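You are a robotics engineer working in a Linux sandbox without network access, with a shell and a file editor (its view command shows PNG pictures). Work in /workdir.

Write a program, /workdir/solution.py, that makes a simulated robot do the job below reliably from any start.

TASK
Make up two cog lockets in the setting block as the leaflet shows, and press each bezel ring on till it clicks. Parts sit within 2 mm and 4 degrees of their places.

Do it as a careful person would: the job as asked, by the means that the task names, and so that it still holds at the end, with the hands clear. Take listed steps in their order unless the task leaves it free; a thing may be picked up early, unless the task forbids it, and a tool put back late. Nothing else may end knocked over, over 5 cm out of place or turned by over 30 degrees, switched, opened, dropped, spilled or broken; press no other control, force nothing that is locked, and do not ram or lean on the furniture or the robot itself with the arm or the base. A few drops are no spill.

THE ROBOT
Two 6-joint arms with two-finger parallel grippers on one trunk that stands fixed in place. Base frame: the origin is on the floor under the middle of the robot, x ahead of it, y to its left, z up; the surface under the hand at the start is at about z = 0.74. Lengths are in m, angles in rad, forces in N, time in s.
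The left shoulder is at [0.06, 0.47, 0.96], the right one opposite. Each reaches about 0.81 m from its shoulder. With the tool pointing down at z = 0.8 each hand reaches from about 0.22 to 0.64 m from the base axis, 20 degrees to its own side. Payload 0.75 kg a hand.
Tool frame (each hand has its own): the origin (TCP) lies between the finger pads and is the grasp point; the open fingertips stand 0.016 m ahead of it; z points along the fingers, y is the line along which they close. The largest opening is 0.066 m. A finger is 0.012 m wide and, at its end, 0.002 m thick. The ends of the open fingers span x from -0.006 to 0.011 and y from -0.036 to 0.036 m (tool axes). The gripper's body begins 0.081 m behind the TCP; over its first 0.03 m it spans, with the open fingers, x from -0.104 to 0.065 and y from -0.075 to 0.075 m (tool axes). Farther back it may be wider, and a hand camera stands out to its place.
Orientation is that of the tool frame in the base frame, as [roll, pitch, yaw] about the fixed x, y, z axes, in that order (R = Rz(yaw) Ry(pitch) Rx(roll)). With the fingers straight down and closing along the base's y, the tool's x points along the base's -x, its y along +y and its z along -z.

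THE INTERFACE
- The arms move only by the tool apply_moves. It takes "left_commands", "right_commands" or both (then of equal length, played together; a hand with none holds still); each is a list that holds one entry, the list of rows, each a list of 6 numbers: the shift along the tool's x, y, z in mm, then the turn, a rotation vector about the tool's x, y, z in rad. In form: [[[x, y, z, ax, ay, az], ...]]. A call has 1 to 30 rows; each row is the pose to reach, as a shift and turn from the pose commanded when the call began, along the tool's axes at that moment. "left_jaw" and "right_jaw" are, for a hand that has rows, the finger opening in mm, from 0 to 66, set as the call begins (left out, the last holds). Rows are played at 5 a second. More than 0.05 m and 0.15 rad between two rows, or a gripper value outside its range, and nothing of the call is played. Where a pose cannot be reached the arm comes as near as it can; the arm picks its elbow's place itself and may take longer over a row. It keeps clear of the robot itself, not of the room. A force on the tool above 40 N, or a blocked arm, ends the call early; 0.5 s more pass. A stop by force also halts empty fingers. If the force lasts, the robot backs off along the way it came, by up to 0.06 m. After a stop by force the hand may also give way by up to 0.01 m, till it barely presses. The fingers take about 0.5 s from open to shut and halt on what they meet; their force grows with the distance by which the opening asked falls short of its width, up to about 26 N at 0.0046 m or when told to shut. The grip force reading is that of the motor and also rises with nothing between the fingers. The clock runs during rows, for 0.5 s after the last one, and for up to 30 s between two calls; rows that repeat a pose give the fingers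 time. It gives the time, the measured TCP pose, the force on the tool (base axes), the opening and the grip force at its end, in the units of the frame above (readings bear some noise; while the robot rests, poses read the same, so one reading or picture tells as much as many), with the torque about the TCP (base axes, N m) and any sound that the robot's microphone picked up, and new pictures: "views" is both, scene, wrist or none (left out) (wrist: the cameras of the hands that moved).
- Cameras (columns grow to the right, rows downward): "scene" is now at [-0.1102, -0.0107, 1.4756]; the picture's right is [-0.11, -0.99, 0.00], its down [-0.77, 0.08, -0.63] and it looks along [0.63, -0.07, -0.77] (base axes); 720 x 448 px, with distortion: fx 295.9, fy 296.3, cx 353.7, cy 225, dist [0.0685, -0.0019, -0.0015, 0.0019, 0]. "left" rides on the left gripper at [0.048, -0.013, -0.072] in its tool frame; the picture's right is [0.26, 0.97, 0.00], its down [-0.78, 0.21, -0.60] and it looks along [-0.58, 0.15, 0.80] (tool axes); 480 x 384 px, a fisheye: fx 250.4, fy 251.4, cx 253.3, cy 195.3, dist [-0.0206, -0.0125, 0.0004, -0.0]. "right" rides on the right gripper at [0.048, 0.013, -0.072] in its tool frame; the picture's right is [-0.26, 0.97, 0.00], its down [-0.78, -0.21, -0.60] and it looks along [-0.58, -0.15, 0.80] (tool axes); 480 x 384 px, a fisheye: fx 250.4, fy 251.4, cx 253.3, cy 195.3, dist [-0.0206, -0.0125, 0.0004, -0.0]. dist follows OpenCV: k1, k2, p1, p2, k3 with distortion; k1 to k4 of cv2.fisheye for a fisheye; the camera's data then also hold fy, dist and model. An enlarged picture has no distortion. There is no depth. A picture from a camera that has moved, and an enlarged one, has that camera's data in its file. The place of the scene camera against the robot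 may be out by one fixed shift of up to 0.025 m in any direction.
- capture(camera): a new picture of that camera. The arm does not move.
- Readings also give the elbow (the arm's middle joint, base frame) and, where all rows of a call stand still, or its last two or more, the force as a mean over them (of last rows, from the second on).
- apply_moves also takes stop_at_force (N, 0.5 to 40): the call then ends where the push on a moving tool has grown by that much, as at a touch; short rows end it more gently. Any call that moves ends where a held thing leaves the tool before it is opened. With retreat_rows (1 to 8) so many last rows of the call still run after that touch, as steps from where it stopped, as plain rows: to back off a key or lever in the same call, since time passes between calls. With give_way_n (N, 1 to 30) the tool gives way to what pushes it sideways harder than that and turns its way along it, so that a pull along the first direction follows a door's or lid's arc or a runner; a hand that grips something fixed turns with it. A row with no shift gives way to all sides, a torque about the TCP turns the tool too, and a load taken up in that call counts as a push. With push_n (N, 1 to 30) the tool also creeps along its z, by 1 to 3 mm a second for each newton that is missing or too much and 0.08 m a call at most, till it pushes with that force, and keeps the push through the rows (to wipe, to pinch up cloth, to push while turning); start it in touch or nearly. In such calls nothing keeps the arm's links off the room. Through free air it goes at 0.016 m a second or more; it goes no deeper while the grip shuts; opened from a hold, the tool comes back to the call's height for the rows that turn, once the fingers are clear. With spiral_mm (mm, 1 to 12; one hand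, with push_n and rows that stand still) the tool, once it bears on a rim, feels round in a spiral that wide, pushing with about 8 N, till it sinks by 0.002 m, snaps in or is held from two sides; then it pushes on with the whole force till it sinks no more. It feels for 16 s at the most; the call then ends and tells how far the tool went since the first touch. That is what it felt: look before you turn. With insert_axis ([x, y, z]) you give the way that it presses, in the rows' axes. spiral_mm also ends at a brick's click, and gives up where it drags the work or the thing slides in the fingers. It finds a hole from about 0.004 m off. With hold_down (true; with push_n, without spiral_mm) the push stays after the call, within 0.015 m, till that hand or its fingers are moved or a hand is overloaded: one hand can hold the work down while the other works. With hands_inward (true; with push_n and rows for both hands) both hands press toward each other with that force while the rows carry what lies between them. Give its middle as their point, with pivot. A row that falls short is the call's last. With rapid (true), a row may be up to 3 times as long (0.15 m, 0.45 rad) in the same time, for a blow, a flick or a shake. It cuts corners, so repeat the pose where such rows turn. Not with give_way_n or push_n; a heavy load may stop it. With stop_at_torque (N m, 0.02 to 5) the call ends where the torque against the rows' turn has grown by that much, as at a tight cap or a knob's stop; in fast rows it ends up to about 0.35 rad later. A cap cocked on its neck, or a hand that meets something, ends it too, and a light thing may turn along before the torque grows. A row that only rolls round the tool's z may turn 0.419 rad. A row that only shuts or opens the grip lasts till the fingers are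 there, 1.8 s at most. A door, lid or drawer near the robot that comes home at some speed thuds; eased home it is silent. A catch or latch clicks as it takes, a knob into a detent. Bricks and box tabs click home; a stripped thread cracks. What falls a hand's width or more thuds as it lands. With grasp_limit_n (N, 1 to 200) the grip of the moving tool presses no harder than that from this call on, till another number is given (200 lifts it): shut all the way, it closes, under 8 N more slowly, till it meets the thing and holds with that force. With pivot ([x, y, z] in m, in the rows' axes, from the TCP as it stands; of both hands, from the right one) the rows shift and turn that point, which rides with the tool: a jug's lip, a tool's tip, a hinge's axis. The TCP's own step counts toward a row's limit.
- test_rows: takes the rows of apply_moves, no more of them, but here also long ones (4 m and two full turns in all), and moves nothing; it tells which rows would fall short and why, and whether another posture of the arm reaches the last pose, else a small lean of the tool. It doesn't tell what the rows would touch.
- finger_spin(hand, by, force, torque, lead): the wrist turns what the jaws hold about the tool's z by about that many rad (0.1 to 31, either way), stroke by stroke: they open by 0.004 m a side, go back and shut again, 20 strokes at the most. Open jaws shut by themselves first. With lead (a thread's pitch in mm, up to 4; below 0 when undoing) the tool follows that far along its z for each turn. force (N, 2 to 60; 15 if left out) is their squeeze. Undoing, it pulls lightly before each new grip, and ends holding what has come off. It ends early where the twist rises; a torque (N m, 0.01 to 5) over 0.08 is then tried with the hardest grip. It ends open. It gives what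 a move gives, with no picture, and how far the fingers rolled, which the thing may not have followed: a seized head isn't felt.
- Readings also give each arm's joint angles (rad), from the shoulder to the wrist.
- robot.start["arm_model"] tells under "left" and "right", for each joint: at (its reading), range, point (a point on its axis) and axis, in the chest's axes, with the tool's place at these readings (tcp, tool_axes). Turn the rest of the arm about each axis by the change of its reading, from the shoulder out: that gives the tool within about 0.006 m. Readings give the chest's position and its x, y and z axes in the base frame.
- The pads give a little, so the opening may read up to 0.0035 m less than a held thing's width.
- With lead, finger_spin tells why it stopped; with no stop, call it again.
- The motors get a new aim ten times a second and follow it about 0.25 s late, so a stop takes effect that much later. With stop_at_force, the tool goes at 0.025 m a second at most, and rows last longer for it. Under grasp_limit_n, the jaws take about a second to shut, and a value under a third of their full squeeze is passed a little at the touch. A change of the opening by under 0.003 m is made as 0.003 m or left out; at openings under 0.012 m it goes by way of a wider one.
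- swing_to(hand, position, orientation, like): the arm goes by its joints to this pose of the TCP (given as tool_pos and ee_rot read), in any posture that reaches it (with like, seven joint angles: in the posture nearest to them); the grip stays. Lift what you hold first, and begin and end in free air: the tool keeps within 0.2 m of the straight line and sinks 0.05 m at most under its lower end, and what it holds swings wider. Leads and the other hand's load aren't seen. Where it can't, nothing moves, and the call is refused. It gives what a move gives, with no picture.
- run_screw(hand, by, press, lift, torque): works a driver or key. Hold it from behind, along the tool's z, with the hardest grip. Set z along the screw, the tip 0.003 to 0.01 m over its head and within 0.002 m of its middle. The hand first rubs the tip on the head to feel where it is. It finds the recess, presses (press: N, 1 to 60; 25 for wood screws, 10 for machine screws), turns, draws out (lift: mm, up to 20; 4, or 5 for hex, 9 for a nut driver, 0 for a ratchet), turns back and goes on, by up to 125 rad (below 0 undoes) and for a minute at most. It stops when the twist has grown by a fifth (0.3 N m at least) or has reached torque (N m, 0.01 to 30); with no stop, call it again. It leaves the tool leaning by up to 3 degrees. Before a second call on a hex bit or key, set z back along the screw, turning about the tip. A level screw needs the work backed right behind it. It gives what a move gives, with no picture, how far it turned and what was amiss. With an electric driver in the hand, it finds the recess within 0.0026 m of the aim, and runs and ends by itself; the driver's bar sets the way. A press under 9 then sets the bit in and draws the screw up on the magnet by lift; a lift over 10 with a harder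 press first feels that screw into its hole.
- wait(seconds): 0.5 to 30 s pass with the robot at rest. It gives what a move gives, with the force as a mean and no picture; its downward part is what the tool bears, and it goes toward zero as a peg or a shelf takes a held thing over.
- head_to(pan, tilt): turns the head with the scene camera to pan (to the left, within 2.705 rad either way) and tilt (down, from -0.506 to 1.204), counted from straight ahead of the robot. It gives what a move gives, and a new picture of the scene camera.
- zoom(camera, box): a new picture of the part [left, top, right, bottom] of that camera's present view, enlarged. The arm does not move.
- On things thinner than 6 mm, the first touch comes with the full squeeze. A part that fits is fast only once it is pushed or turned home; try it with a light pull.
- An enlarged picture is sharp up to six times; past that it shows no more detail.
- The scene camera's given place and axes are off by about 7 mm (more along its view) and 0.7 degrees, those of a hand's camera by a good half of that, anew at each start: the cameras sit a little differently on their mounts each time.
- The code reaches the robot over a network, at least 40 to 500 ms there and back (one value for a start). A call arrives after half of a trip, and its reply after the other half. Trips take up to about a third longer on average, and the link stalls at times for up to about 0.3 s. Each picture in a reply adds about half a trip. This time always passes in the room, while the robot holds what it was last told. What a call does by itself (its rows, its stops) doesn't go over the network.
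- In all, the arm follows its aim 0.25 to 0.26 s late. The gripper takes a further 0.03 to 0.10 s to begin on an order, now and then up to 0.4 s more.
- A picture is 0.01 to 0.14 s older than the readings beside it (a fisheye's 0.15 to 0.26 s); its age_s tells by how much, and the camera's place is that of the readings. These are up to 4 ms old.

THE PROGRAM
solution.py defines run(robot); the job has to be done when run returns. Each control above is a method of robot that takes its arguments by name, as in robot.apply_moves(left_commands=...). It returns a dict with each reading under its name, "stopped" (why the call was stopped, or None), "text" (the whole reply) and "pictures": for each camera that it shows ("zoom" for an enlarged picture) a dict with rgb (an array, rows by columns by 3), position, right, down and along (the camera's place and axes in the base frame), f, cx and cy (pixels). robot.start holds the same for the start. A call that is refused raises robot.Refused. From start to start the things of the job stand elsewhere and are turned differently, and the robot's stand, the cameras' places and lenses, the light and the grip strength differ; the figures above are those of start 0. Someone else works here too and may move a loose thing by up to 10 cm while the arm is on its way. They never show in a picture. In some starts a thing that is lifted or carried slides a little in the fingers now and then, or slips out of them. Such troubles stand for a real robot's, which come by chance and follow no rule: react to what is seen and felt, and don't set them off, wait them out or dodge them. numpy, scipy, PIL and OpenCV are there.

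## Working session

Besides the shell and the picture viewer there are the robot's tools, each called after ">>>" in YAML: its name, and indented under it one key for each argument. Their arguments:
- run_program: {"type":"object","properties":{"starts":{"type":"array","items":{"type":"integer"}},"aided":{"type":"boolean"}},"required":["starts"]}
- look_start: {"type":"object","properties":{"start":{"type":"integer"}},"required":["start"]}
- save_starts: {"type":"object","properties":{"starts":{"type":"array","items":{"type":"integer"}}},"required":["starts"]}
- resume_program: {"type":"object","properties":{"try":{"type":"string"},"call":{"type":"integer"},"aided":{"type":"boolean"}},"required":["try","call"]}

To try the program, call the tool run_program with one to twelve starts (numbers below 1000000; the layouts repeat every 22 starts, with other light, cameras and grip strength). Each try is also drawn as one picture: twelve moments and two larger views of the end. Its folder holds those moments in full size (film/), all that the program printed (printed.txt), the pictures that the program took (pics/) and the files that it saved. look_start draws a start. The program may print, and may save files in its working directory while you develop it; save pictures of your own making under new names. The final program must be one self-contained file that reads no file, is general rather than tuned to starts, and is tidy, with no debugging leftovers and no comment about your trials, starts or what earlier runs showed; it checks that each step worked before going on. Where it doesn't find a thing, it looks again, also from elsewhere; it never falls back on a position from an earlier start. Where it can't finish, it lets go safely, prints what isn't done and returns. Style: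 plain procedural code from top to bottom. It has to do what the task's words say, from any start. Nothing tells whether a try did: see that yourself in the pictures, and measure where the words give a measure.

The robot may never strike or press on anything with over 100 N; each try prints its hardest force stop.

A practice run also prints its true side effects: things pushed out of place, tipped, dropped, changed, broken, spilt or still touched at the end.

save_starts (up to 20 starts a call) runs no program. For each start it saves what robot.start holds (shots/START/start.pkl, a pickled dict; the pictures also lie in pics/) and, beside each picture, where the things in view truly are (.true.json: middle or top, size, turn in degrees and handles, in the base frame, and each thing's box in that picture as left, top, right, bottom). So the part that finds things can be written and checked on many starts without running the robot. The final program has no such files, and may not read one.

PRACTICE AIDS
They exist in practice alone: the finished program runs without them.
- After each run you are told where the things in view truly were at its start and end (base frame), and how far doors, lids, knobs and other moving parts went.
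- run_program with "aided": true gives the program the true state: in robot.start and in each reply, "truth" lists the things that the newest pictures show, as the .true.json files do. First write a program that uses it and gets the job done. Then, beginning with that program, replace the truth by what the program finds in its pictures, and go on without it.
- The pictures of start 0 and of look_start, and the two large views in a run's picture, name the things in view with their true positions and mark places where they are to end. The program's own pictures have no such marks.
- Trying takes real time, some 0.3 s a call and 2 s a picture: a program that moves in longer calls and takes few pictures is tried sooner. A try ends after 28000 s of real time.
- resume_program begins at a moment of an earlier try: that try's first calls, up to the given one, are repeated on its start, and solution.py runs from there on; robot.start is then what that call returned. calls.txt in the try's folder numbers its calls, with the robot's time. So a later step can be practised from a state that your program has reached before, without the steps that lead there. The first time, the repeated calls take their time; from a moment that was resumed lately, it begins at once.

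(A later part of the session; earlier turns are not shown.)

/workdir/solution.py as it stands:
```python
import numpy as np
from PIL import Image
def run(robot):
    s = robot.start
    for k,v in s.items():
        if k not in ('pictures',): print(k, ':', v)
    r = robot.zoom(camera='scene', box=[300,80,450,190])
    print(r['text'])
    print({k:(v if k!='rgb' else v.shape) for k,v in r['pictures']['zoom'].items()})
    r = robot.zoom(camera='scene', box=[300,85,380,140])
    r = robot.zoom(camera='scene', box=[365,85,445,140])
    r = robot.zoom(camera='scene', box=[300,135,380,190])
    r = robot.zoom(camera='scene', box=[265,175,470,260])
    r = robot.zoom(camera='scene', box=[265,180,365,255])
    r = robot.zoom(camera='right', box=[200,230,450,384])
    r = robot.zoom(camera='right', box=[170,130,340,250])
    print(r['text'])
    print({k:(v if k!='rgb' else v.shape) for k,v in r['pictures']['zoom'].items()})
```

View /tmp/all.png

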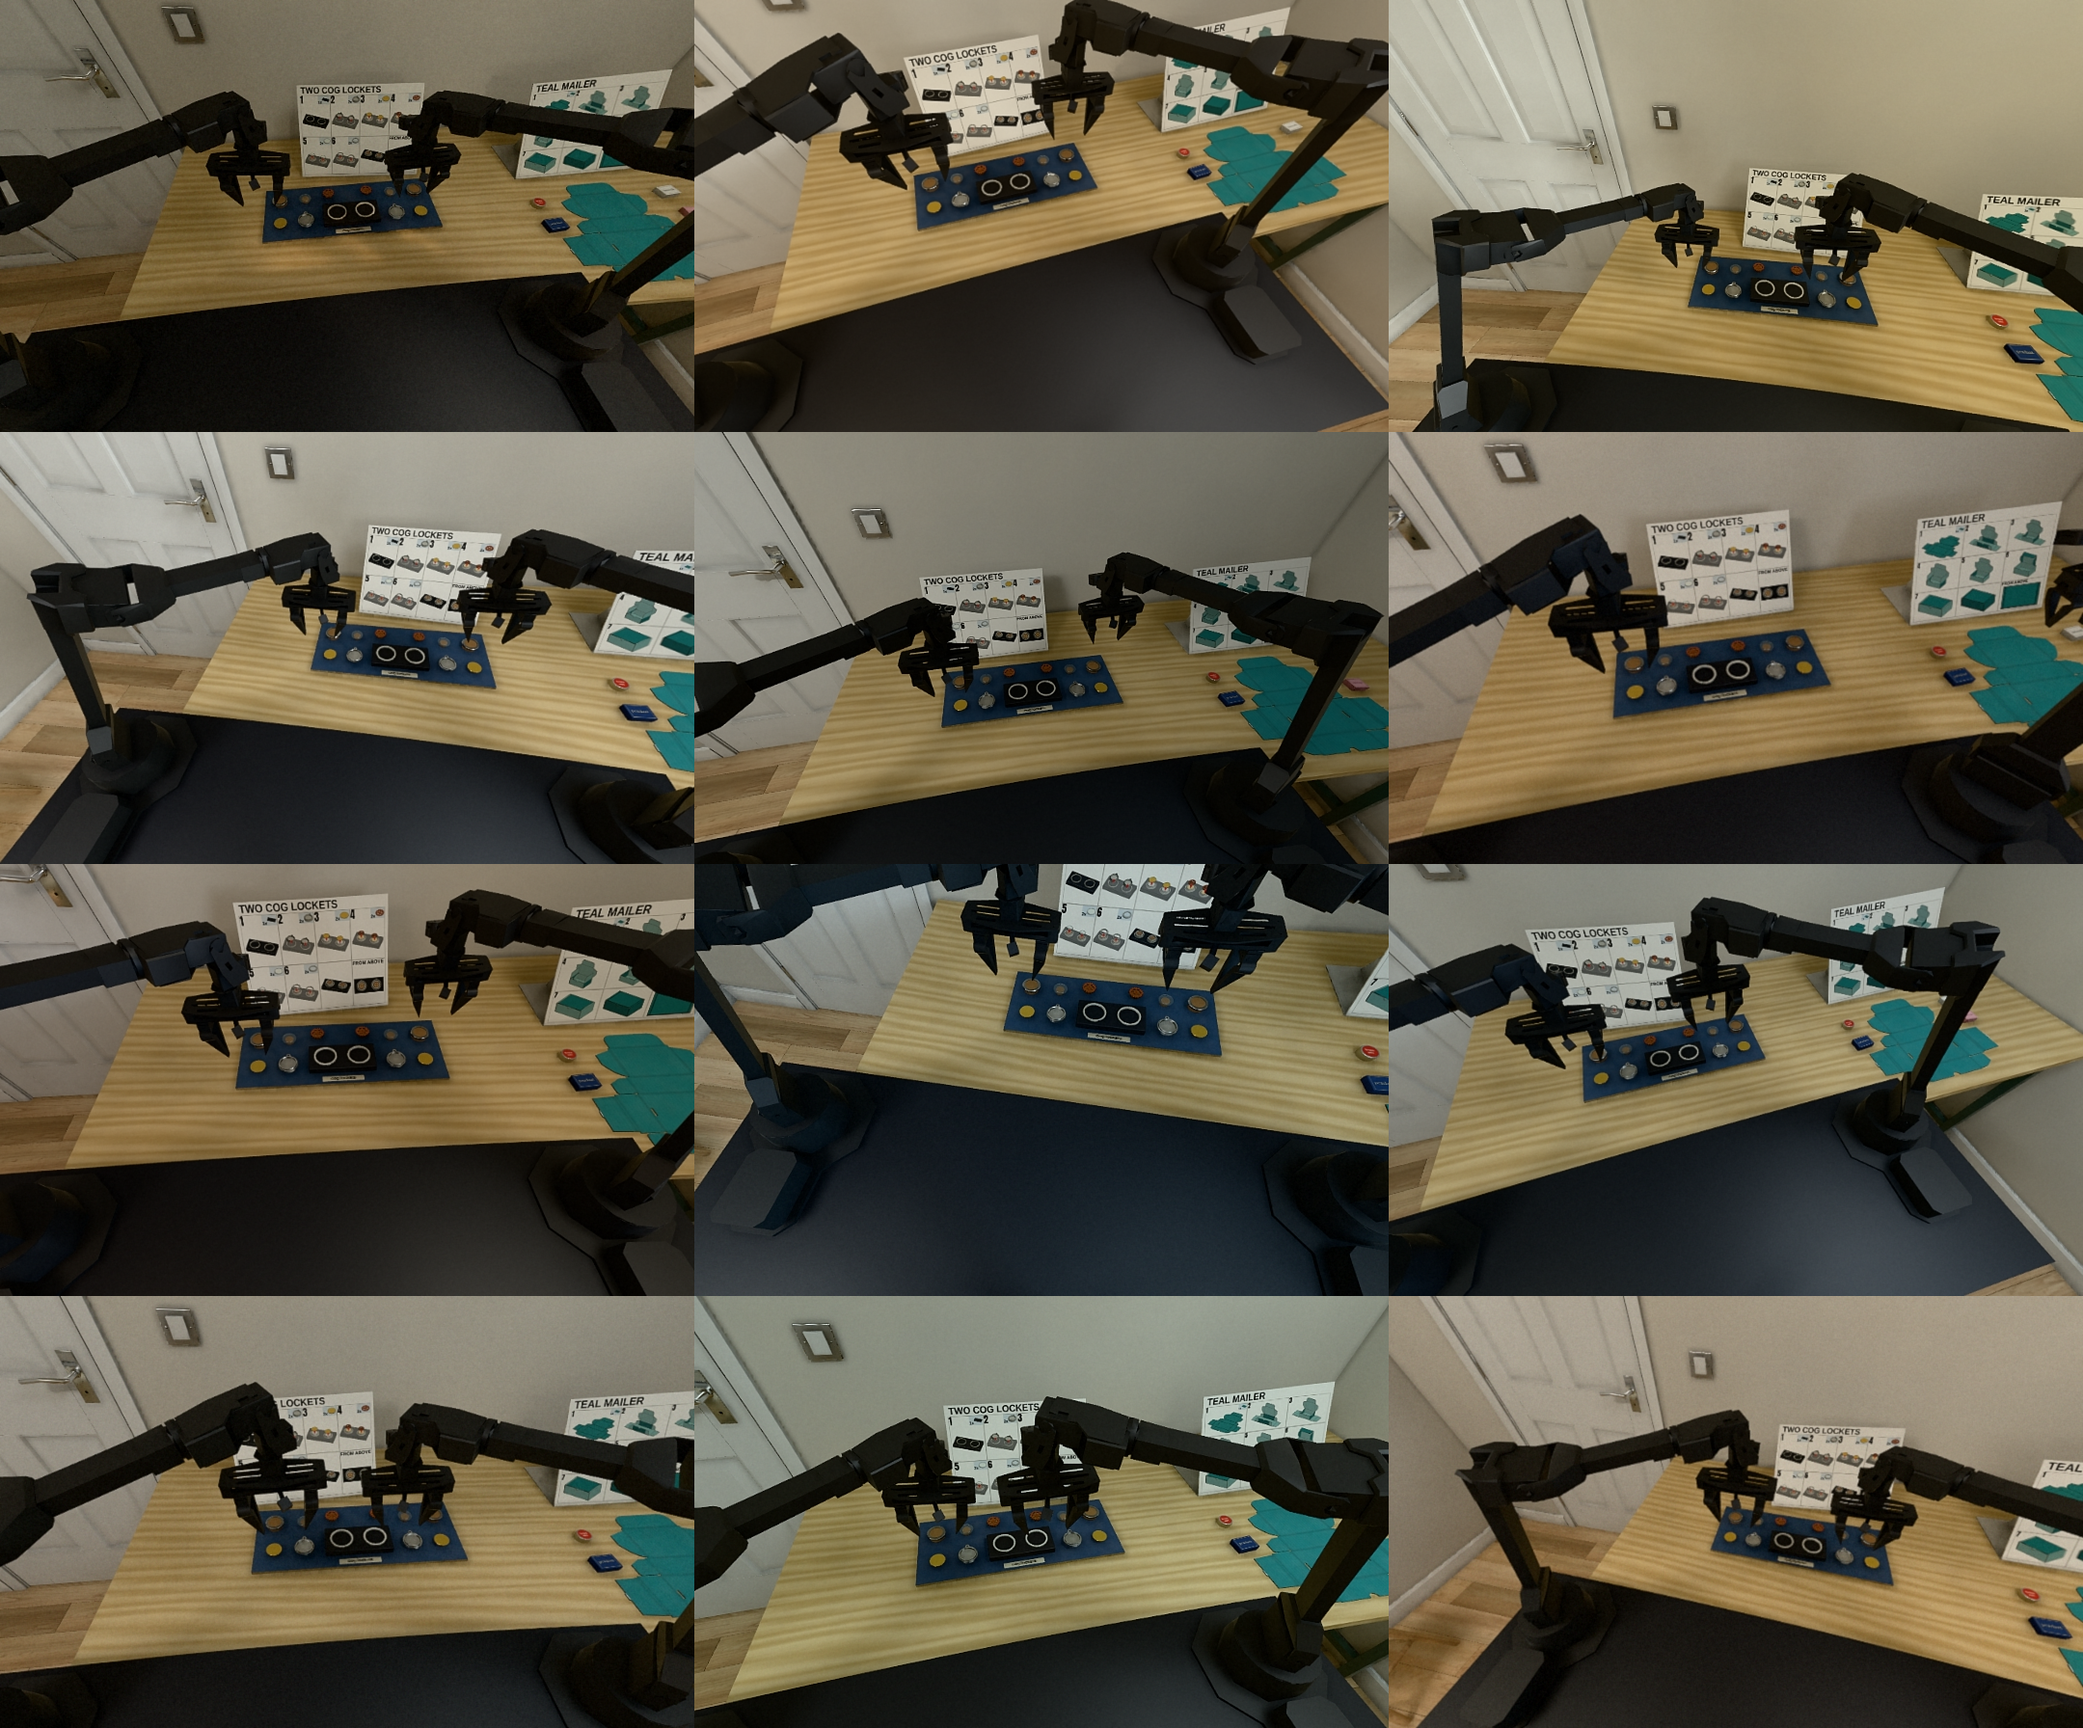

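```bash
mkdir -p /workdir/dev; cd /workdir/dev; cat > lib0.py <<'EOF'
import numpy as np, pickle, cv2, time
from scipy.spatial.transform import Rotation as Rot
S = {'cmd': {}, 'log': []}
ACT = [0,1,3,4,5,6]
def rv(v): return cv2.Rodrigues(np.asarray(v,float))[0]
def vr(R): return Rot.from_matrix(R).as_rotvec()
def pose(R,p):
    T=np.eye(4); T[:3,:3]=R; T[:3,3]=p; return T
def inv(T): return pose(T[:3,:3].T, -T[:3,:3].T@T[:3,3])
def read_pose(r,h): return pose(Rot.from_euler('xyz',r[h+'_ee_rot']).as_matrix(), r[h+'_tool_pos'])
def fk(h,q,jac=False):
    m=S['model'][h]; T=S['chest'].copy(); ax=[];pt=[]
    for k,i in enumerate(ACT):
        a=np.array(m['axis'][i]); a/=np.linalg.norm(a); p=np.array(m['point'][i])
        ax.append(T[:3,:3]@a); pt.append(T[:3,:3]@p+T[:3,3])
        R=rv(a*(q[k]-m['at'][i])); T=T@pose(R,p-R@p)
    u,_,vt=np.linalg.svd(np.array(m['tool_axes']).T)
    T=T@pose(u@vt,m['tcp'])
    if jac: return T,np.array([np.r_[np.cross(a,T[:3,3]-p),a] for a,p in zip(ax,pt)]).T
    return T
def ik(h,T,q0):
    q=np.array(q0,float)
    for _ in range(100):
        F,J=fk(h,q,True)
        e=np.r_[T[:3,3]-F[:3,3],vr(T[:3,:3]@F[:3,:3].T)]
        if np.abs(e).max()<1e-7: return q
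        d=np.linalg.solve(J.T@J+1e-7*np.eye(6),J.T@e)
        q+=d*min(1,0.3/np.abs(d).max())
    return None
def setup(robot):
    s=robot.start; S['robot']=robot; S['model']=s['arm_model']; S['chest']=pose(np.array(s['chest axes']).T,s['chest position']); S['last']=s
    for h in ('left','right'):
        S['cmd'][h]=ik(h,read_pose(s,h),np.array(s[h+'_joint angles'])[ACT])
    S['log'].append(('start',s,dict(S['cmd'])))
def qread(h,r=None):
    r=r or S['last']
    return ik(h,read_pose(r,h),np.array(r[h+'_joint angles'])[ACT])
def tool_R(az,lean):
    d=np.array([np.cos(az),np.sin(az),0]); up=np.array([0,0,1.])
    z=d*np.sin(lean)-up*np.cos(lean); x=d*np.cos(lean)+up*np.sin(lean)
    return np.column_stack([x,np.cross(z,x),z])
def play(h,qs,jaw=None,tag='',**kw):
    r=None
    for i in range(0,len(qs),15):
        B=inv(fk(h,S['cmd'][h])); rows=[]
        for q in qs[i:i+15]:
            D=B@fk(h,q); rows.append([float(x) for x in np.r_[D[:3,3]*1000,vr(D[:3,:3])]])
        a={h+'_commands':[rows]}
        if jaw is not None: a[h+'_jaw']=jaw
        r=S['robot'].apply_moves(**a,**kw); S['cmd'][h]=np.array(qs[i:i+15][-1]); S['last']=r
        S['log'].append((tag,r,dict(S['cmd'])))
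        if r['stopped']: print('STOP',r['stopped']); break
    return r
def go_q(h,q,jaw=None,step=0.035,tag='',hold=0,**kw):
    q0=S['cmd'][h]; A=fk(h,q0); B=fk(h,q)
    n=int(max(1,np.ceil(np.linalg.norm(A[:3,3]-B[:3,3])/step),np.ceil(np.abs(q-q0).sum()/0.13)))
    return play(h,[q0+(q-q0)*(i+1)/n for i in range(n)]+[q]*hold,jaw,tag,**kw)
def seed(h,p,q7):
    sy=0.47 if h=='left' else -0.47
    az=np.arctan2(p[1]-sy,p[0]-0.06)
    return np.array([-az if h=='left' else az,0.9,1.2,0,0.9,q7])
def go(h,R,p,jaw=None,q7=None,**kw):
    q=ik(h,pose(R,p),S['cmd'][h] if q7 is None else seed(h,p,q7))
    if q is None: print('no ik',p); return None
    return go_q(h,q,jaw,**kw)
def snap(tag,cam,box=None):
    r=S['robot'].capture(camera=cam) if box is None else S['robot'].zoom(camera=cam,box=box)
    S['log'].append((tag,r,dict(S['cmd'])))
    return r
def dump():
    pickle.dump(S['log'],open('log.pkl','wb'))
def report(h,tag=''):
    r=S['last']; q=qread(h); C=fk(h,S['cmd'][h]); T=read_pose(r,h)
    print(tag,'t',r['time_s'],'q',np.round(q,3),'cmd-q mrad',np.round((S['cmd'][h]-q)*1000,1),'dp',np.round((T[:3,3]-C[:3,3])*1000,1),'F',r[h+'_contact_force'],'w',r[h+'_grip_width'],'fkerr',np.round((q-np.array(r[h+'_joint angles'])[ACT])*1000,1))
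EOF
cat > /tmp/b.py <<'EOF'
import sys; sys.path.insert(0,'/workdir/dev')
from lib0 import *
class R: start=pickle.load(open('/workdir/shots/0/start.pkl','rb'))
setup(R)
np.set_printoptions(suppress=True,precision=3,linewidth=200)
for h in ('left','right'):
    print(h,S['cmd'][h], fk(h,np.zeros(6)))
    for p in [(0.482,-0.144,0.79),(0.482,-0.056,0.79),(0.562,-0.328,0.78),(0.562,0.128,0.78)]:
        sy=0.47 if h=='left' else -0.47
        az=np.arctan2(p[1]-sy,p[0]-0.06)
        for da in (-0.3,0.3):
          for lean in (0.2,0.5):
            print(p,da,lean,ik(h,pose(tool_R(az+da,lean),p),seed(h,p,2.8)))
EOF
python3 /tmp/b.py
```

```text
left [0.911 0.316 1.298 0.001 1.55  0.906] [[ 1.     0.001 -0.001  0.119]
 [-0.001  1.     0.     0.47 ]
 [ 0.001 -0.     1.     1.76 ]
 [ 0.     0.     0.     1.   ]]
(0.482, -0.144, 0.79) -0.3 0.2 None
(0.482, -0.144, 0.79) -0.3 0.5 None
(0.482, -0.144, 0.79) 0.3 0.2 None
(0.482, -0.144, 0.79) 0.3 0.5 None
(0.482, -0.056, 0.79) -0.3 0.2 None
(0.482, -0.056, 0.79) -0.3 0.5 [0.846 1.097 0.74  0.222 0.842 2.683]
(0.482, -0.056, 0.79) 0.3 0.2 None
(0.482, -0.056, 0.79) 0.3 0.5 [ 0.943  1.097  0.74  -0.222  0.842  3.598]
(0.562, -0.328, 0.78) -0.3 0.2 None
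(0.562, -0.328, 0.78) -0.3 0.5 None
(0.562, -0.328, 0.78) 0.3 0.2 None
(0.562, -0.328, 0.78) 0.3 0.5 None
(0.562, 0.128, 0.78) -0.3 0.2 [0.577 1.004 0.889 0.072 1.059 2.791]
(0.562, 0.128, 0.78) -0.3 0.5 [0.543 0.841 1.295 0.322 0.555 2.551]
(0.562, 0.128, 0.78) 0.3 0.2 [ 0.619  1.004  0.889 -0.072  1.059  3.491]
(0.562, 0.128, 0.78) 0.3 0.5 [ 0.653  0.841  1.295 -0.322  0.555  3.731]
right [0.697 0.098 1.685 0.    1.38  0.69 ] [[ 1.    -0.001 -0.001  0.119]
 [ 0.001  1.     0.    -0.47 ]
 [ 0.001 -0.     1.     1.76 ]
 [ 0.     0.     0.     1.   ]]
(0.482, -0.144, 0.79) -0.3 0.2 [ 0.681  0.718  1.42  -0.087  0.815  3.518]
(0.482, -0.144, 0.79) -0.3 0.5 [ 0.721  0.62   1.7   -0.469  0.387  3.902]
(0.482, -0.144, 0.79) 0.3 0.2 [0.634 0.718 1.42  0.087 0.815 2.763]
(0.482, -0.144, 0.79) 0.3 0.5 [0.593 0.62  1.7   0.47  0.387 2.379]
(0.482, -0.056, 0.79) -0.3 0.2 [ 0.797  0.915  1.031 -0.074  1.006  3.496]
(0.482, -0.056, 0.79) -0.3 0.5 [ 0.832  0.772  1.394 -0.34   0.527  3.753]
(0.482, -0.056, 0.79) 0.3 0.2 [0.754 0.915 1.031 0.075 1.006 2.785]
(0.482, -0.056, 0.79) 0.3 0.5 [0.719 0.772 1.394 0.34  0.527 2.528]
(0.562, -0.328, 0.78) -0.3 0.2 [ 0.3    0.704  1.487 -0.092  0.762  3.525]
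(0.562, -0.328, 0.78) -0.3 0.5 [ 0.341  0.616  1.755 -0.535  0.343  3.974]
(0.562, -0.328, 0.78) 0.3 0.2 [0.251 0.704 1.487 0.092 0.762 2.755]
(0.562, -0.328, 0.78) 0.3 0.5 [0.21  0.616 1.754 0.536 0.344 2.307]
(0.562, 0.128, 0.78) -0.3 0.2 None
(0.562, 0.128, 0.78) -0.3 0.5 None
(0.562, 0.128, 0.78) 0.3 0.2 None
(0.562, 0.128, 0.78) 0.3 0.5 None
```

```bash
cd /workdir/dev; cat > e1.py <<'EOF'
def azim(h,p):
    return np.arctan2(p[1]-(0.47 if h=='left' else -0.47),p[0]-0.06)
def run(robot):
    np.set_printoptions(suppress=True,precision=4,linewidth=200)
    setup(robot); h='right'
    try:
        p=(0.45,-0.2,0.95)
        go(h,tool_R(azim(h,p)+0.25,0.25),p,q7=2.8,views='both'); report(h,'high')
        p=(0.48,-0.2,0.88)
        go(h,tool_R(azim(h,p)+0.25,0.25),p,views='wrist'); report(h,'mid')
        for name,p in [('case',(0.467,-0.245,0.80)),('disc',(0.467,-0.325,0.80)),('bezel',(0.562,-0.328,0.80)),('lens',(0.562,-0.245,0.80)),('cog',(0.579,-0.165,0.80)),('pocket',(0.482,-0.144,0.82))]:
            go(h,tool_R(azim(h,p)+0.25,0.25),p,views='wrist',hold=2); report(h,name)
            snap(name,h,[130,70,370,310])
        snap('scene','scene')
        for w in (50,40,20,0,66):
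            r=go_q(h,S['cmd'][h],jaw=w,hold=3,views='wrist'); report(h,'jaw')
        print(r['text'])
        q0=S['cmd'][h].copy()
        for j in range(6):
            for d in [0.004,0.008,0.012,0.016,0.02,0.024,0.02,0.016,0.012,0.008,0.004,0,-0.004,-0.008,-0.012,-0.016,0]:
                q=q0.copy(); q[j]+=d*(1 if j<3 else 2)
                go_q(h,q,tag='step'); print(j,d,np.round((qread(h)-q0)*1000,1),S['last'][h+'_contact_force'])
    finally:
        dump()
EOF
cat lib0.py e1.py > ../solution.py
```

```text
(no output)
```

>>> run_program:
  starts: [0]

```text
start 0: the program ran to its end; ended at 123 s after 123 calls; force stops 0; side effects: none; picture: runs/003_start0/film.png
truly, at the start (base frame, m): locket case middle [0.471, 0.045, 0.765], turned -90.0 degrees; finished brass disc middle [0.467, 0.125, 0.761], turned -90.0 degrees; copper cog middle [0.579, -0.035, 0.762], turned -90.0 degrees; domed lens middle [0.562, 0.045, 0.765], turned -90.0 degrees; locket case middle [0.471, -0.245, 0.765], turned -90.0 degrees; finished brass disc middle [0.467, -0.325, 0.761], turned -90.0 degrees; copper cog middle [0.579, -0.165, 0.762], turned -90.0 degrees; domed lens middle [0.562, -0.245, 0.765], turned -90.0 degrees; bezel ring middle [0.562, 0.128, 0.764], turned -90.0 degrees; bezel ring middle [0.562, -0.328, 0.764], turned -90.0 degrees; setting block middle [0.482, -0.1, 0.762], turned -90.0 degrees; blue job board middle [0.517, -0.1, 0.752], turned -90.0 degrees; locket leaflet middle [0.768, -0.165, 0.873], turned -95.0 degrees
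truly, at the end (base frame, m): locket case middle [0.471, 0.045, 0.765], turned -90.0 degrees; finished brass disc middle [0.467, 0.125, 0.761], turned -90.0 degrees; copper cog middle [0.579, -0.035, 0.762], turned -90.0 degrees; domed lens middle [0.562, 0.045, 0.765], turned -90.0 degrees; locket case middle [0.471, -0.245, 0.765], turned -90.0 degrees; finished brass disc middle [0.467, -0.325, 0.761], turned -90.0 degrees; copper cog middle [0.579, -0.165, 0.762], turned -90.0 degrees; bezel ring middle [0.562, 0.128, 0.764], turned -90.0 degrees; bezel ring middle [0.562, -0.328, 0.764], turned -90.0 degrees; setting block middle [0.482, -0.1, 0.762], turned -90.0 degrees; blue job board middle [0.517, -0.1, 0.752], turned -90.0 degrees; locket leaflet middle [0.768, -0.165, 0.873], turned -95.0 degrees
.3]
3 0.012 [-0.   5.2 -3.3 20.7  1.9  2.6] [2.5, 1.1, -0.2]
3 0.008 [-0.7  5.9 -3.4 13.1  1.8  0.5] [1.0, 0.6, -0.5]
3 0.004 [ 0.   5.8 -3.5 13.1  2.9  3.1] [2.0, 1.5, 1.1]
3 0 [-0.8  6.  -4.2  4.8  3.6 -0.6] [0.9, 0.9, -0.5]
3 -0.004 [-0.2  5.5 -3.1 -9.2  2.7  2.9] [0.8, 1.3, -0.2]
3 -0.008 [-0.5  5.5 -2.8 -8.8  2.4  1.3] [2.1, 1.6, 0.3]
3 -0.012 [ -0.2   5.8  -3.2 -18.6   4.3   0.6] [-2.2, -1.2, -0.1]
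3 -0.016 [ -0.5   4.4  -1.1 -28.8   4.   -1.4] [-2.2, -1.1, -0.3]
3 0 [-0.6  5.4 -2.2 -1.1  6.  -1.2] [-0.6, -1.4, 0.2]
4 0.004 [-0.4  5.4 -2.5  1.1  6.9 -1.6] [1.3, 1.5, 0.1]
4 0.008 [-0.6  4.5 -1.9  1.3 22.  -1.8] [-1.3, -0.8, 0.2]
4 0.012 [-0.6  5.3 -3.7  0.3 24.9 -1. ] [1.7, 2.7, -1.1]
4 0.016 [-0.4  4.8 -2.4  0.5 38.9 -0.9] [-3.8, -1.2, -0.7]
4 0.02 [-0.3  5.3 -3.5 -0.  40.4 -0.4] [1.5, 1.4, -0.5]
4 0.024 [-0.4  6.  -4.7 -0.3 56.8  0. ] [-5.5, -3.8, 0.7]
4 0.02 [-0.5  6.1 -5.   1.9 48.1  0.3] [-0.2, 0.2, 0.7]
4 0.016 [-0.8  5.6 -3.5  4.4 36.  -1.9] [1.2, 0.9, 0.4]
4 0.012 [-0.8  5.7 -4.2 -1.2 35.2 -1.1] [-3.5, -2.5, 0.7]
4 0.008 [-0.6  5.7 -4.3 -1.1 25.7 -1. ] [-2.4, -1.5, -0.3]
4 0.004 [ 0.1  5.1 -3.2 -1.9 16.6  1.1] [-3.0, -1.1, 1.6]
4 0 [-0.6  6.  -5.2  1.   8.9 -1.5] [0.5, 0.1, 1.3]
4 -0.004 [-0.7  5.5 -3.9  2.  -2.1  0.4] [0.6, 1.0, -0.1]
4 -0.008 [-0.5  5.3 -4.4 -2.1 -4.6 -2.2] [-0.9, -1.7, -0.5]
4 -0.012 [ -1.1   6.1  -4.8  -0.2 -11.9  -3.2] [0.4, 1.0, 0.1]
4 -0.016 [ -0.    4.6  -2.6  -1.4 -22.5   1.7] [-2.1, 0.0, 0.8]
4 0 [-0.7  5.6 -4.   0.6 -1.5 -3.3] [1.0, 0.6, -0.8]
5 0.004 [-0.8  5.9 -4.6 -1.3  0.4  4.6] [3.0, 0.5, 0.1]
5 0.008 [-0.8  5.6 -4.1  2.2  8.5  6.1] [-2.3, -2.3, 0.1]
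5 0.012 [-0.5  5.6 -3.7  4.8  6.5 15.3] [2.1, 1.3, -0.6]
5 0.016 [-1.1  5.4 -3.1  5.   5.  24.2] [-0.7, -0.2, -0.7]
5 0.02 [-0.2  5.3 -3.2  1.   5.2 29.8] [-0.2, 0.0, 0.0]
5 0.024 [-1.2  4.6 -2.2  0.2  4.7 41. ] [-0.9, -0.4, -0.1]
5 0.02 [-1.   5.1 -3.1 -0.7  7.  41.9] [-0.9, -2.6, 0.2]
5 0.016 [-0.7  5.2 -3.3 -4.4  4.3 41.8] [0.7, 0.2, 0.6]
5 0.012 [-0.6  5.2 -3.4 -2.4  6.9 31.8] [-2.6, -0.3, 0.0]
5 0.008 [-0.7  5.1 -3.1 -3.9  4.4 27.9] [0.4, 0.6, 0.9]
5 0.004 [-0.2  5.8 -5.1  0.9 13.3  9.6] [-3.0, -1.3, 0.0]
5 0 [-0.4  4.8 -3.2 -0.2 10.9  7.2] [-4.5, -3.4, 0.5]
5 -0.004 [-0.4  5.6 -4.8 -1.7  8.3  0.6] [-2.6, -0.3, 0.8]
5 -0.008 [ -0.5   6.   -5.5   5.4   7.2 -14.2] [-2.5, -0.7, 0.2]
5 -0.012 [ -0.9   5.4  -4.    5.9   0.1 -19.8] [5.3, 4.4, -0.5]
5 -0.016 [ -0.1   5.2  -4.7  -1.    3.4 -31.7] [2.6, 1.0, -0.3]
5 0 [-0.4  5.4 -3.8 -2.3  9.4 -8.8] [-2.9, -1.7, -0.1]
```

```bash
cd /workdir; head -95 runs/003_start0/printed.txt; ls runs/003_start0 runs/003_start0/pics | tr '\n' ' '
cat > dev/mont.py <<'EOF'
import sys, numpy as np
from PIL import Image
def mont(ims,cols,out='/tmp/m.png',scale=1.0,gamma=1.0):
    ims=[np.asarray(Image.open(i).convert('RGB')) if isinstance(i,str) else i for i in ims]
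    H=max(i.shape[0] for i in ims); W=max(i.shape[1] for i in ims)
    rows=(len(ims)+cols-1)//cols
    M=np.zeros((rows*H,cols*W,3),np.uint8)
    for k,i in enumerate(ims): M[k//cols*H:k//cols*H+i.shape[0],k%cols*W:k%cols*W+i.shape[1]]=i
    if gamma!=1: M=(255*(M/255.)**gamma).astype(np.uint8)
    im=Image.fromarray(M)
    if scale!=1: im=im.resize((int(im.width*scale),int(im.height*scale)),Image.LANCZOS)
    im.save(out)
if __name__=='__main__':
    mont(sys.argv[3:],int(sys.argv[1]),gamma=float(sys.argv[2]))
EOF
python3 dev/mont.py 3 0.7 $(ls runs/003_start0/pics/*_right.png | sed -n 2,13p)
```

```text
high t 6.1 q [0.581 0.272 1.602 0.078 1.033 2.826] cmd-q mrad [ -4.8   7.  -10.8   1.4  -2.1   3.1] dp [-4.  -0.2 -0.4] F [-8.0, -5.5, -0.7] w 0.0661 fkerr [ 0.3 -0.   2.3 -0.6 -1.7 -0.1]
mid t 7.5 q [0.552 0.437 1.592 0.089 0.886 2.822] cmd-q mrad [ -8.3   5.3  -6.4   0.2 -11.5  -7.5] dp [-5.6  1.5  0.1] F [-9.0, -4.5, -0.5] w 0.0661 fkerr [-0.8  0.7 -0.3  1.6 -0.8 -1.9]
case t 9.9 q [0.481 0.49  1.806 0.128 0.599 2.768] cmd-q mrad [-5.8  7.1  6.9 -5.  -4.8 -0.6] dp [1.  4.3 5. ] F [2.5, 1.6, 3.0] w 0.0661 fkerr [-0.9 -0.3  0.6  0.7 -0.7  0.2]
disc t 12.1 q [0.315 0.438 1.943 0.156 0.537 2.741] cmd-q mrad [ -5.2 -19.4  14.5 -18.6  -8.5   7.2] dp [-0.1  4.5 -4.9] F [9.7, 3.6, -5.1] w 0.0661 fkerr [-0.8  0.4  0.  -0.7 -1.4  2.7]
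bezel t 15.1 q [0.257 0.637 1.545 0.109 0.725 2.791] cmd-q mrad [-7.   5.8 -9.2 -7.1 -0.4  4.9] dp [-3.6  3.8  0.4] F [-10.3, -2.8, 1.4] w 0.0661 fkerr [-0.5 -0.4  1.5 -0.6 -2.6  2.3]
lens t 17.3 q [0.399 0.728 1.37  0.101 0.812 2.809] cmd-q mrad [ -2.   -3.5   6.4  -6.9 -11.    0.3] dp [-1.3  1.9 -0.4] F [-12.0, -4.9, 2.0] w 0.0661 fkerr [-1.3  0.1 -1.9  1.8  0.1 -3.4]
cog t 20.1 q [0.509 0.907 1.023 0.082 0.981 2.833] cmd-q mrad [-0.  -0.4 -2.6 -1.2 -6.7 -2.4] dp [-2.  -0.8 -1.4] F [-13.8, -7.5, 2.8] w 0.0661 fkerr [-1.  -2.1  4.1  0.1 -3.   0.5]
pocket t 23.3 q [0.631 0.662 1.454 0.094 0.803 2.813] cmd-q mrad [  1.1 -22.9   9.    0.4  -2.6  -4.9] dp [-0.2 -0.9 -9.6] F [8.1, 6.8, -4.3] w 0.0661 fkerr [-0.9  0.7  0.1  2.9 -1.9 -2.4]
jaw t 25.6 q [0.632 0.661 1.454 0.094 0.806 2.811] cmd-q mrad [  0.4 -21.8   8.8   0.7  -5.6  -2.9] dp [-0.8 -0.9 -9.2] F [7.2, 5.5, -4.3] w 0.0501 fkerr [-0.2 -0.4  0.2 -0.3  0.1  0.6]
jaw t 27.4 q [0.632 0.659 1.455 0.093 0.809 2.811] cmd-q mrad [  0.  -20.6   7.9   0.8  -9.   -3.4] dp [-1.6 -1.2 -9. ] F [5.8, 3.9, -4.2] w 0.04 fkerr [ 0.2 -0.6  1.2 -0.5 -0.5  1.2]
jaw t 29.1 q [0.632 0.66  1.454 0.087 0.806 2.812] cmd-q mrad [  0.1 -20.9   9.1   7.5  -5.1  -4.1] dp [-0.1 -1.4 -8.7] F [8.2, 5.1, -3.0] w 0.0199 fkerr [ 0.1 -0.3 -0.  -2.2  0.6 -0.1]
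jaw t 30.9 q [0.632 0.659 1.454 0.087 0.806 2.812] cmd-q mrad [ -0.2 -20.5   9.1   7.6  -5.5  -4.5] dp [-0.2 -1.3 -8.5] F [4.9, 3.4, -3.7] w 0.0 fkerr [ 0.4 -0.7 -0.  -0.3  1.   0.3]
jaw t 32.9 q [0.633 0.658 1.455 0.087 0.806 2.813] cmd-q mrad [ -0.4 -19.5   8.3   7.7  -5.8  -4.8] dp [-0.4 -1.3 -8.2] F [5.1, 2.7, -4.2] w 0.0658 fkerr [ 0.7  0.2 -1.3 -0.4  0.2  0.6]
time_s: 32.9
left_tool_pos: [0.3326, 0.1184, 1.0138]
left_ee_rot: [3.126, -0.012, 3.136]
left_contact_force: [0.0, -0.3, 0.1]
left_mean force: [0.12, -0.27, 0.3]
left_moment: [0.01, 0.0, 0.01]
left_grip_width: 0.0661
left_gripper_force: 0.0
left_joint angles: [0.911, 0.314, 0.0, 1.3, 0.0, 1.546, 0.906]
left_elbow: [0.152, 0.3521, 1.2269]
right_tool_pos: [0.4816, -0.1453, 0.8118]
right_ee_rot: [-3.142, -0.232, 0.908]
right_contact_force: [5.1, 2.7, -4.2]
right_mean force: [5.19, 3.06, -3.51]
right_moment: [0.03, -0.08, 0.03]
right_grip_width: 0.0658
right_gripper_force: 0.0
right_joint angles: [0.632, 0.658, 0.0, 1.456, 0.087, 0.806, 2.812]
right_elbow: [0.2461, -0.3342, 1.1609]
right joints allow a turn about the tool's z of: [0.175, -5.76]
chest position: [0.0, 0.0001, 0.96]
chest axes: [[1.0, 0.0, 0.0], [0.0, 1.0, 0.0], [0.0, 0.0, 1.0]]
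head pan, tilt: [-0.11, 0.885]
0 0.004 [ 2.  18.7 -6.9 -7.9  5.   5.4] [6.1, 2.1, -4.3]
0 0.008 [ 5.8 18.3 -6.5 -6.4  5.4  8.2] [4.8, 3.7, -3.7]
0 0.012 [11.2 18.9 -8.  -7.2  8.2  8.1] [2.7, 2.2, -4.0]
0 0.016 [13.7 18.6 -8.1 -8.5 10.5 10.5] [1.5, 0.3, -2.9]
0 0.02 [16.2 18.  -7.5  0.5  6.3  4.8] [4.6, 2.2, -2.8]
0 0.024 [20.2 16.9 -6.2  1.4  4.2  4.1] [5.7, 3.5, -2.7]
0 0.02 [20.4 16.9 -6.5  1.4  4.6  4.3] [4.8, 5.1, -2.4]
0 0.016 [19.2 17.3 -7.9  2.1  6.8 -0.2] [4.8, 4.6, -2.7]
0 0.012 [16.3 16.7 -6.7  3.3  4.4 -2. ] [7.1, 6.3, -3.4]
0 0.008 [10.4 16.8 -5.2  6.2  2.4 -3. ] [8.7, 7.7, -2.5]
0 0.004 [ 5.9 16.3 -5.5  6.9  3.4 -5.8] [4.6, 4.1, -4.0]
0 0 [ 2.8 16.1 -5.3  6.2  4.3 -4.4] [4.3, 3.6, -2.0]
0 -0.004 [ 2.6 15.6 -5.  -1.  11.2 -0.6] [-1.1, -0.8, -2.8]
0 -0.008 [-3.5 16.  -7.1 -1.3 13.9 -1.4] [0.2, 0.8, -2.0]
0 -0.012 [-6.5 15.3 -5.5 -1.1 12.  -0.6] [-2.6, -1.0, -2.5]
0 -0.016 [-9.2 15.  -6.  -5.   4.5 -0.5] [6.1, 4.4, -2.5]
0 0 [-0.1 15.2 -4.7 -4.7 -0.2  6.1] [8.7, 6.2, -3.5]
1 0.004 [ 0.  14.1 -2.5 -4.4  1.9  5.9] [3.1, 1.4, -1.9]
1 0.008 [-0.  14.3 -3.  -4.   1.3  5.6] [3.2, 2.1, 0.8]
1 0.012 [ 0.  14.6 -3.9 -4.   1.9  5.8] [2.0, 0.6, 0.3]
1 0.016 [ 0.6 14.1 -2.6  2.2  2.5  6.8] [0.8, 0.5, 0.6]
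1 0.02 [ 0.7 13.8 -1.6  2.7 -2.2  6.4] [-0.2, 1.2, 2.8]
1 0.024 [-0.2 15.7 -2.1  5.7 -0.7 -3.3] [-0.8, -0.7, 2.4]
1 0.02 [ 0.4 16.4 -3.2  3.6  6.5 -1.2] [-5.1, -2.9, 2.0]
1 0.016 [ 0.4 17.4 -4.5  4.  12.1 -1.5] [-5.4, -4.6, 1.5]
1 0.012 [ 0.4 16.3 -3.4  0.6  6.1 -2.1] [-2.8, -2.3, 0.2]
1 0.008 [ 0.6 17.  -3.7 -1.3 12.6 -0.5] [-5.4, -3.9, -1.0]
1 0.004 [ 0.4 17.3 -5.2 -8.2  4.8  6. ] [4.3, 3.1, -2.2]
1 0 [-0.1 16.6 -4.  -5.   0.8  4.2] [8.4, 5.0, -3.0]
1 -0.004 [ 0.1 16.4 -4.1 -5.5  5.1  4.9] [5.0, 3.1, -3.9]
1 -0.008 [ 0.5 13.8 -4.3 -5.6  0.7  5.5] [8.7, 7.0, -3.3]
1 -0.012 [ 0.5 10.1 -3.2 -5.9  3.2  5.8] [5.9, 4.4, -5.5]
1 -0.016 [ 0.1  5.  -2.8 -3.4 -1.   4.1] [8.1, 6.0, -4.5]
1 0 [ 0.4  5.1 -3.8 -4.5  1.8  5.1] [3.7, 3.3, 0.9]
2 0.004 [ 0.3  4.2 -1.6  1.8  2.1  2.4] [-0.6, 0.5, 0.7]
2 0.008 [ 0.7  4.7  0.1  2.6 -0.   4.2] [4.4, 4.5, -0.1]
2 0.012 [ 0.3  4.7  1.  -0.6  1.4  0.1] [4.3, 2.5, -0.6]
2 0.016 [ 0.1  4.2  4.7 -1.4  5.5  2.2] [4.6, 4.1, 1.1]
2 0.02 [-0.3  5.   6.7 -0.2  7.1  0.8] [0.1, 0.2, 1.0]
2 0.024 [-0.3  4.8  7.3 -0.6  7.7  1.1] [3.9, 3.0, 0.8]
2 0.02 [-0.2  4.5  8.6 -0.6  6.6  1. ] [1.0, 0.6, 0.4]
2 0.016 [-0.4  4.7  8.5 -0.1  5.7  0.5] [1.0, 2.4, 1.2]
2 0.012 [-0.4  5.3  7.6  0.3 11.3  0.4] [-3.3, -2.4, 0.9]
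2 0.008 [ 0.6  5.2  7.  -2.1  6.1  3.9] [-5.0, -3.2, -0.4]
2 0.004 [ 0.6  5.1  6.8 -1.5  4.4  4.5] [-4.9, -3.4, -0.1]
2 0 [ 0.9  5.3  4.9 -0.8  4.2  4.5] [-7.3, -4.2, -0.3]
2 -0.004 [-0.   5.9 -6.9  2.  11.1  2.3] [-8.0, -4.5, 0.5]
2 -0.008 [-0.4  5.8 -7.8  4.3  7.3  0.5] [-8.0, -5.0, 0.7]
2 -0.012 [ -0.4   5.7 -15.7   4.4  13.4   0.9] [-8.5, -6.0, 0.0]
2 -0.016 [ -0.3   5.5 -17.1   5.6  12.1   0.3] [-8.3, -4.7, -0.2]
2 0 [ -0.2   5.3 -13.7  -0.1   5.3   1.2] [4.7, 3.8, 0.8]
3 0.004 [  0.    6.2 -12.2   8.    7.   -3.4] [3.4, 2.8, 0.6]
3 0.008 [ -0.2   5.7 -10.7  12.5   6.   -2.9] [2.9, 2.0, 0.1]
3 0.012 [ 0.3  5.1 -8.3 24.3  2.8 -1.2] [3.9, 2.8, 1.1]
3 0.016 [-0.3  5.  -7.4 29.6  2.2 -3.5] [3.3, 2.3, 0.9]
3 0.02 [-0.6  6.4 -6.1 42.4  1.2 -1.5] [5.9, 4.5, 0.9]
3 0.024 [-0.3  5.9 -4.3 42.7 -2.1  0.3] [3.9, 2.6, -0.1]
3 0.02 [-0.2  5.6 -3.9 42.7 -2.4  0.4] [3.1, 2.3, 0.5]
3 0.016 [-0.8  5.3 -3.9 37.6  4.4 -2.1] [-1.0, -0.8, -0.3]
runs/003_start0: calls.txt film film.png log.pkl pics printed.txt solution.py  runs/003_start0/pics: 000_left.json 000_left.png 000_right.json 000_right.png 000_scene.json 000_scene.png 001_right.json 001_right.png 001_scene.json 001_scene.png 002_right.json 002_right.png 002_scene.json 002_scene.png 003_right.json 003_right.png 004_right.json 004_right.png 005_zoom.json 005_zoom.png 006_right.json 006_right.png 008_zoom.json 008_zoom.png 009_right.json 009_right.png 010_zoom.json 010_zoom.png 011_right.json 011_right.png 013_zoom.json 013_zoom.png 014_right.json 014_right.png 015_zoom.json 015_zoom.png 016_right.json 016_right.png 018_zoom.json 018_zoom.png 019_scene.json 019_scene.png 020_right.json 020_right.png 021_right.json 021_right.png 022_right.json 022_right.png 024_right.json 024_right.png 025_right.json 025_right.png 
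```

View /tmp/m.png

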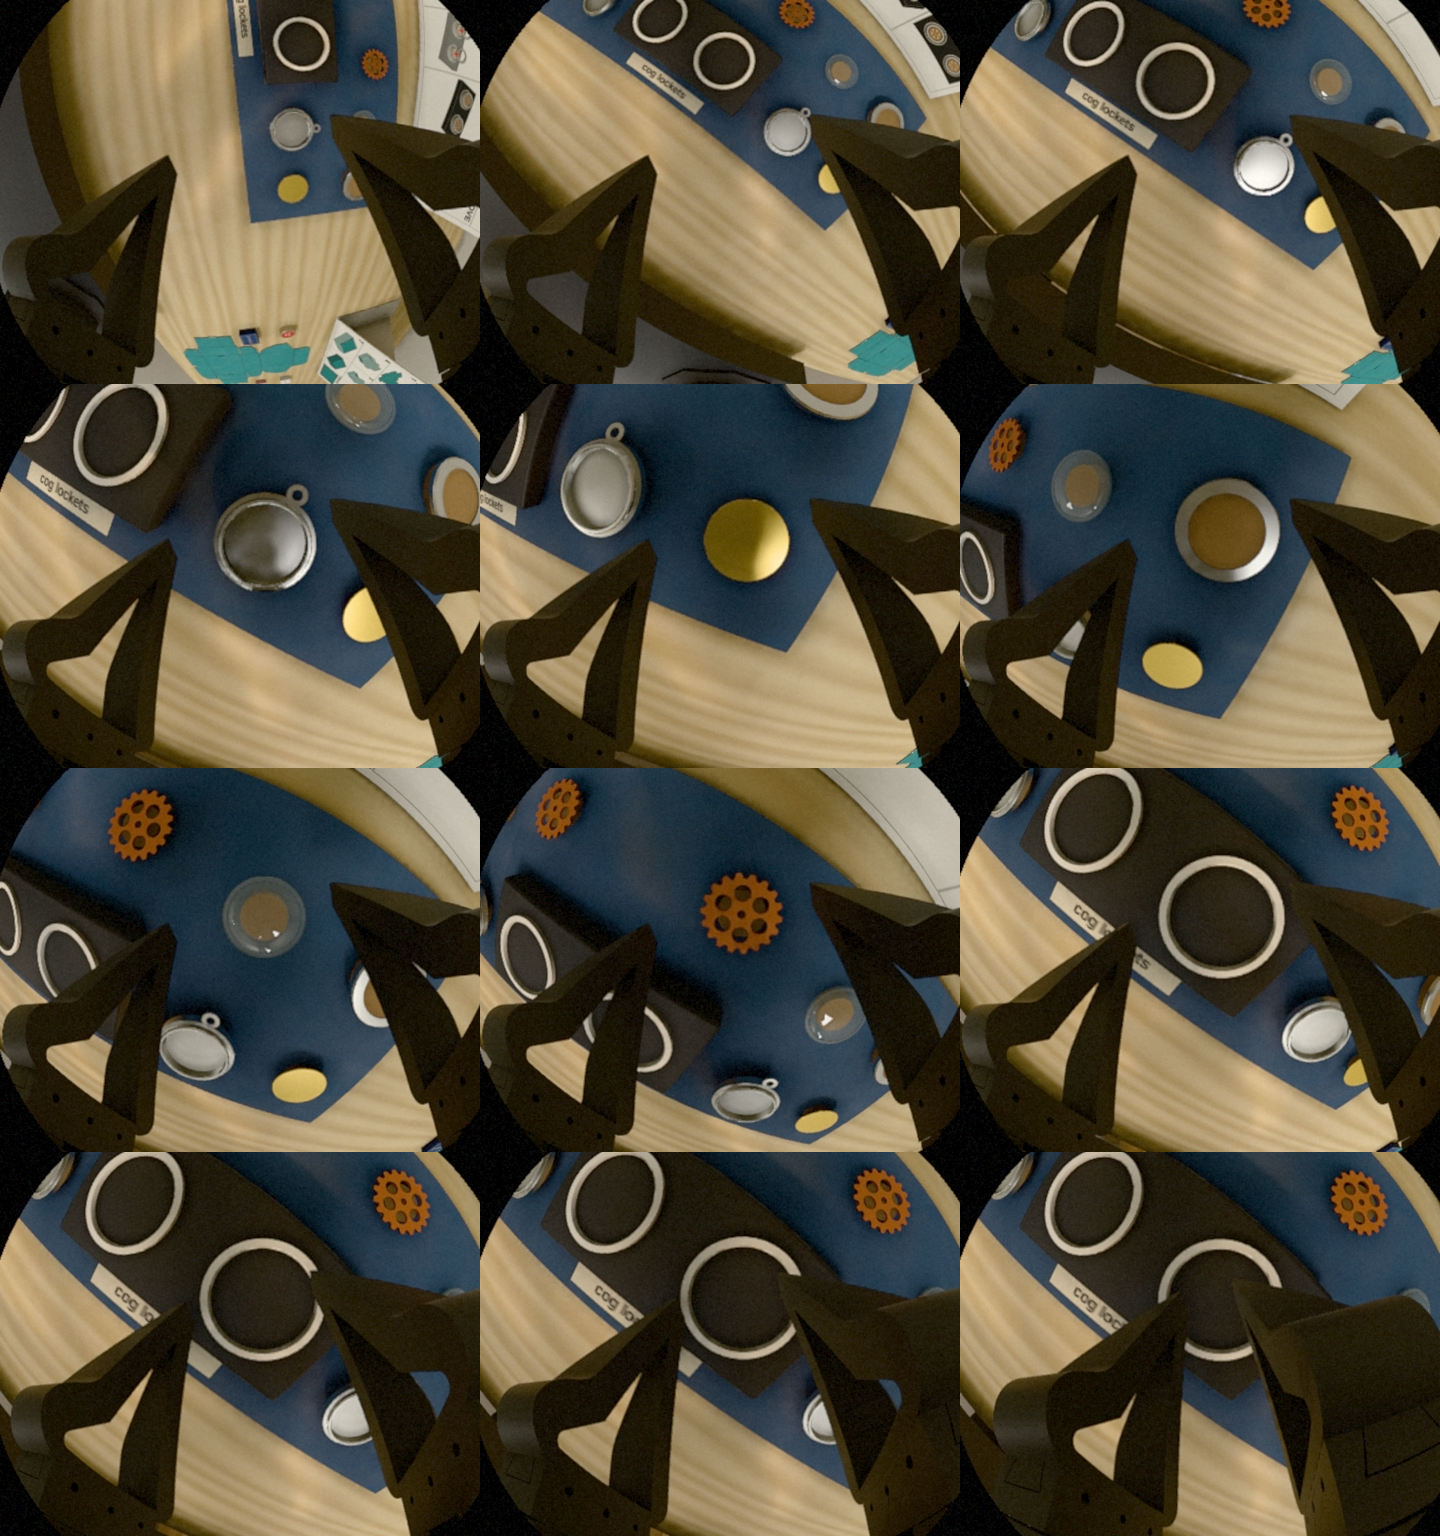

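```bash
cd /workdir; python3 dev/mont.py 3 0.7 $(ls runs/003_start0/pics/*_zoom.png); cat runs/003_start0/pics/005_zoom.json; cat runs/003_start0/pics/004_right.json; head -30 runs/003_start0/calls.txt
```

```text
{"position": [0.4984, -0.2307, 0.8877], "right": [0.4847, -0.872, -0.0682], "down": [-0.7963, -0.4722, 0.3781], "along": [-0.3619, -0.129, -0.9232], "f": 410.5, "cx": 247.8, "cy": 252.7, "age_s": 0.187}{"position": [0.4984, -0.2307, 0.8877], "right": [0.4849, -0.8719, -0.068], "down": [-0.7963, -0.4723, 0.378], "along": [-0.3617, -0.1292, -0.9233], "f": 250.4, "cx": 253.3, "cy": 195.3, "fy": 251.4, "dist": [-0.0206, -0.0125, 0.0004, -0.0], "model": "fisheye", "age_s": 0.203}1 3.6 s apply_moves
2 6.1 s apply_moves
3 7.5 s apply_moves
4 9.9 s apply_moves
5 10.1 s zoom
6 12.1 s apply_moves
7 12.3 s zoom
8 15.1 s apply_moves
9 15.3 s zoom
10 17.3 s apply_moves
11 17.5 s zoom
12 20.1 s apply_moves
13 20.4 s zoom
14 23.3 s apply_moves
15 23.6 s zoom
16 23.8 s capture
17 25.6 s apply_moves
18 27.4 s apply_moves
19 29.1 s apply_moves
20 30.9 s apply_moves
21 32.9 s apply_moves
22 33.8 s apply_moves
23 34.7 s apply_moves
24 35.5 s apply_moves
25 36.4 s apply_moves
26 37.3 s apply_moves
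27 38.2 s apply_moves
28 39.0 s apply_moves
29 39.9 s apply_moves
30 40.8 s apply_moves
```

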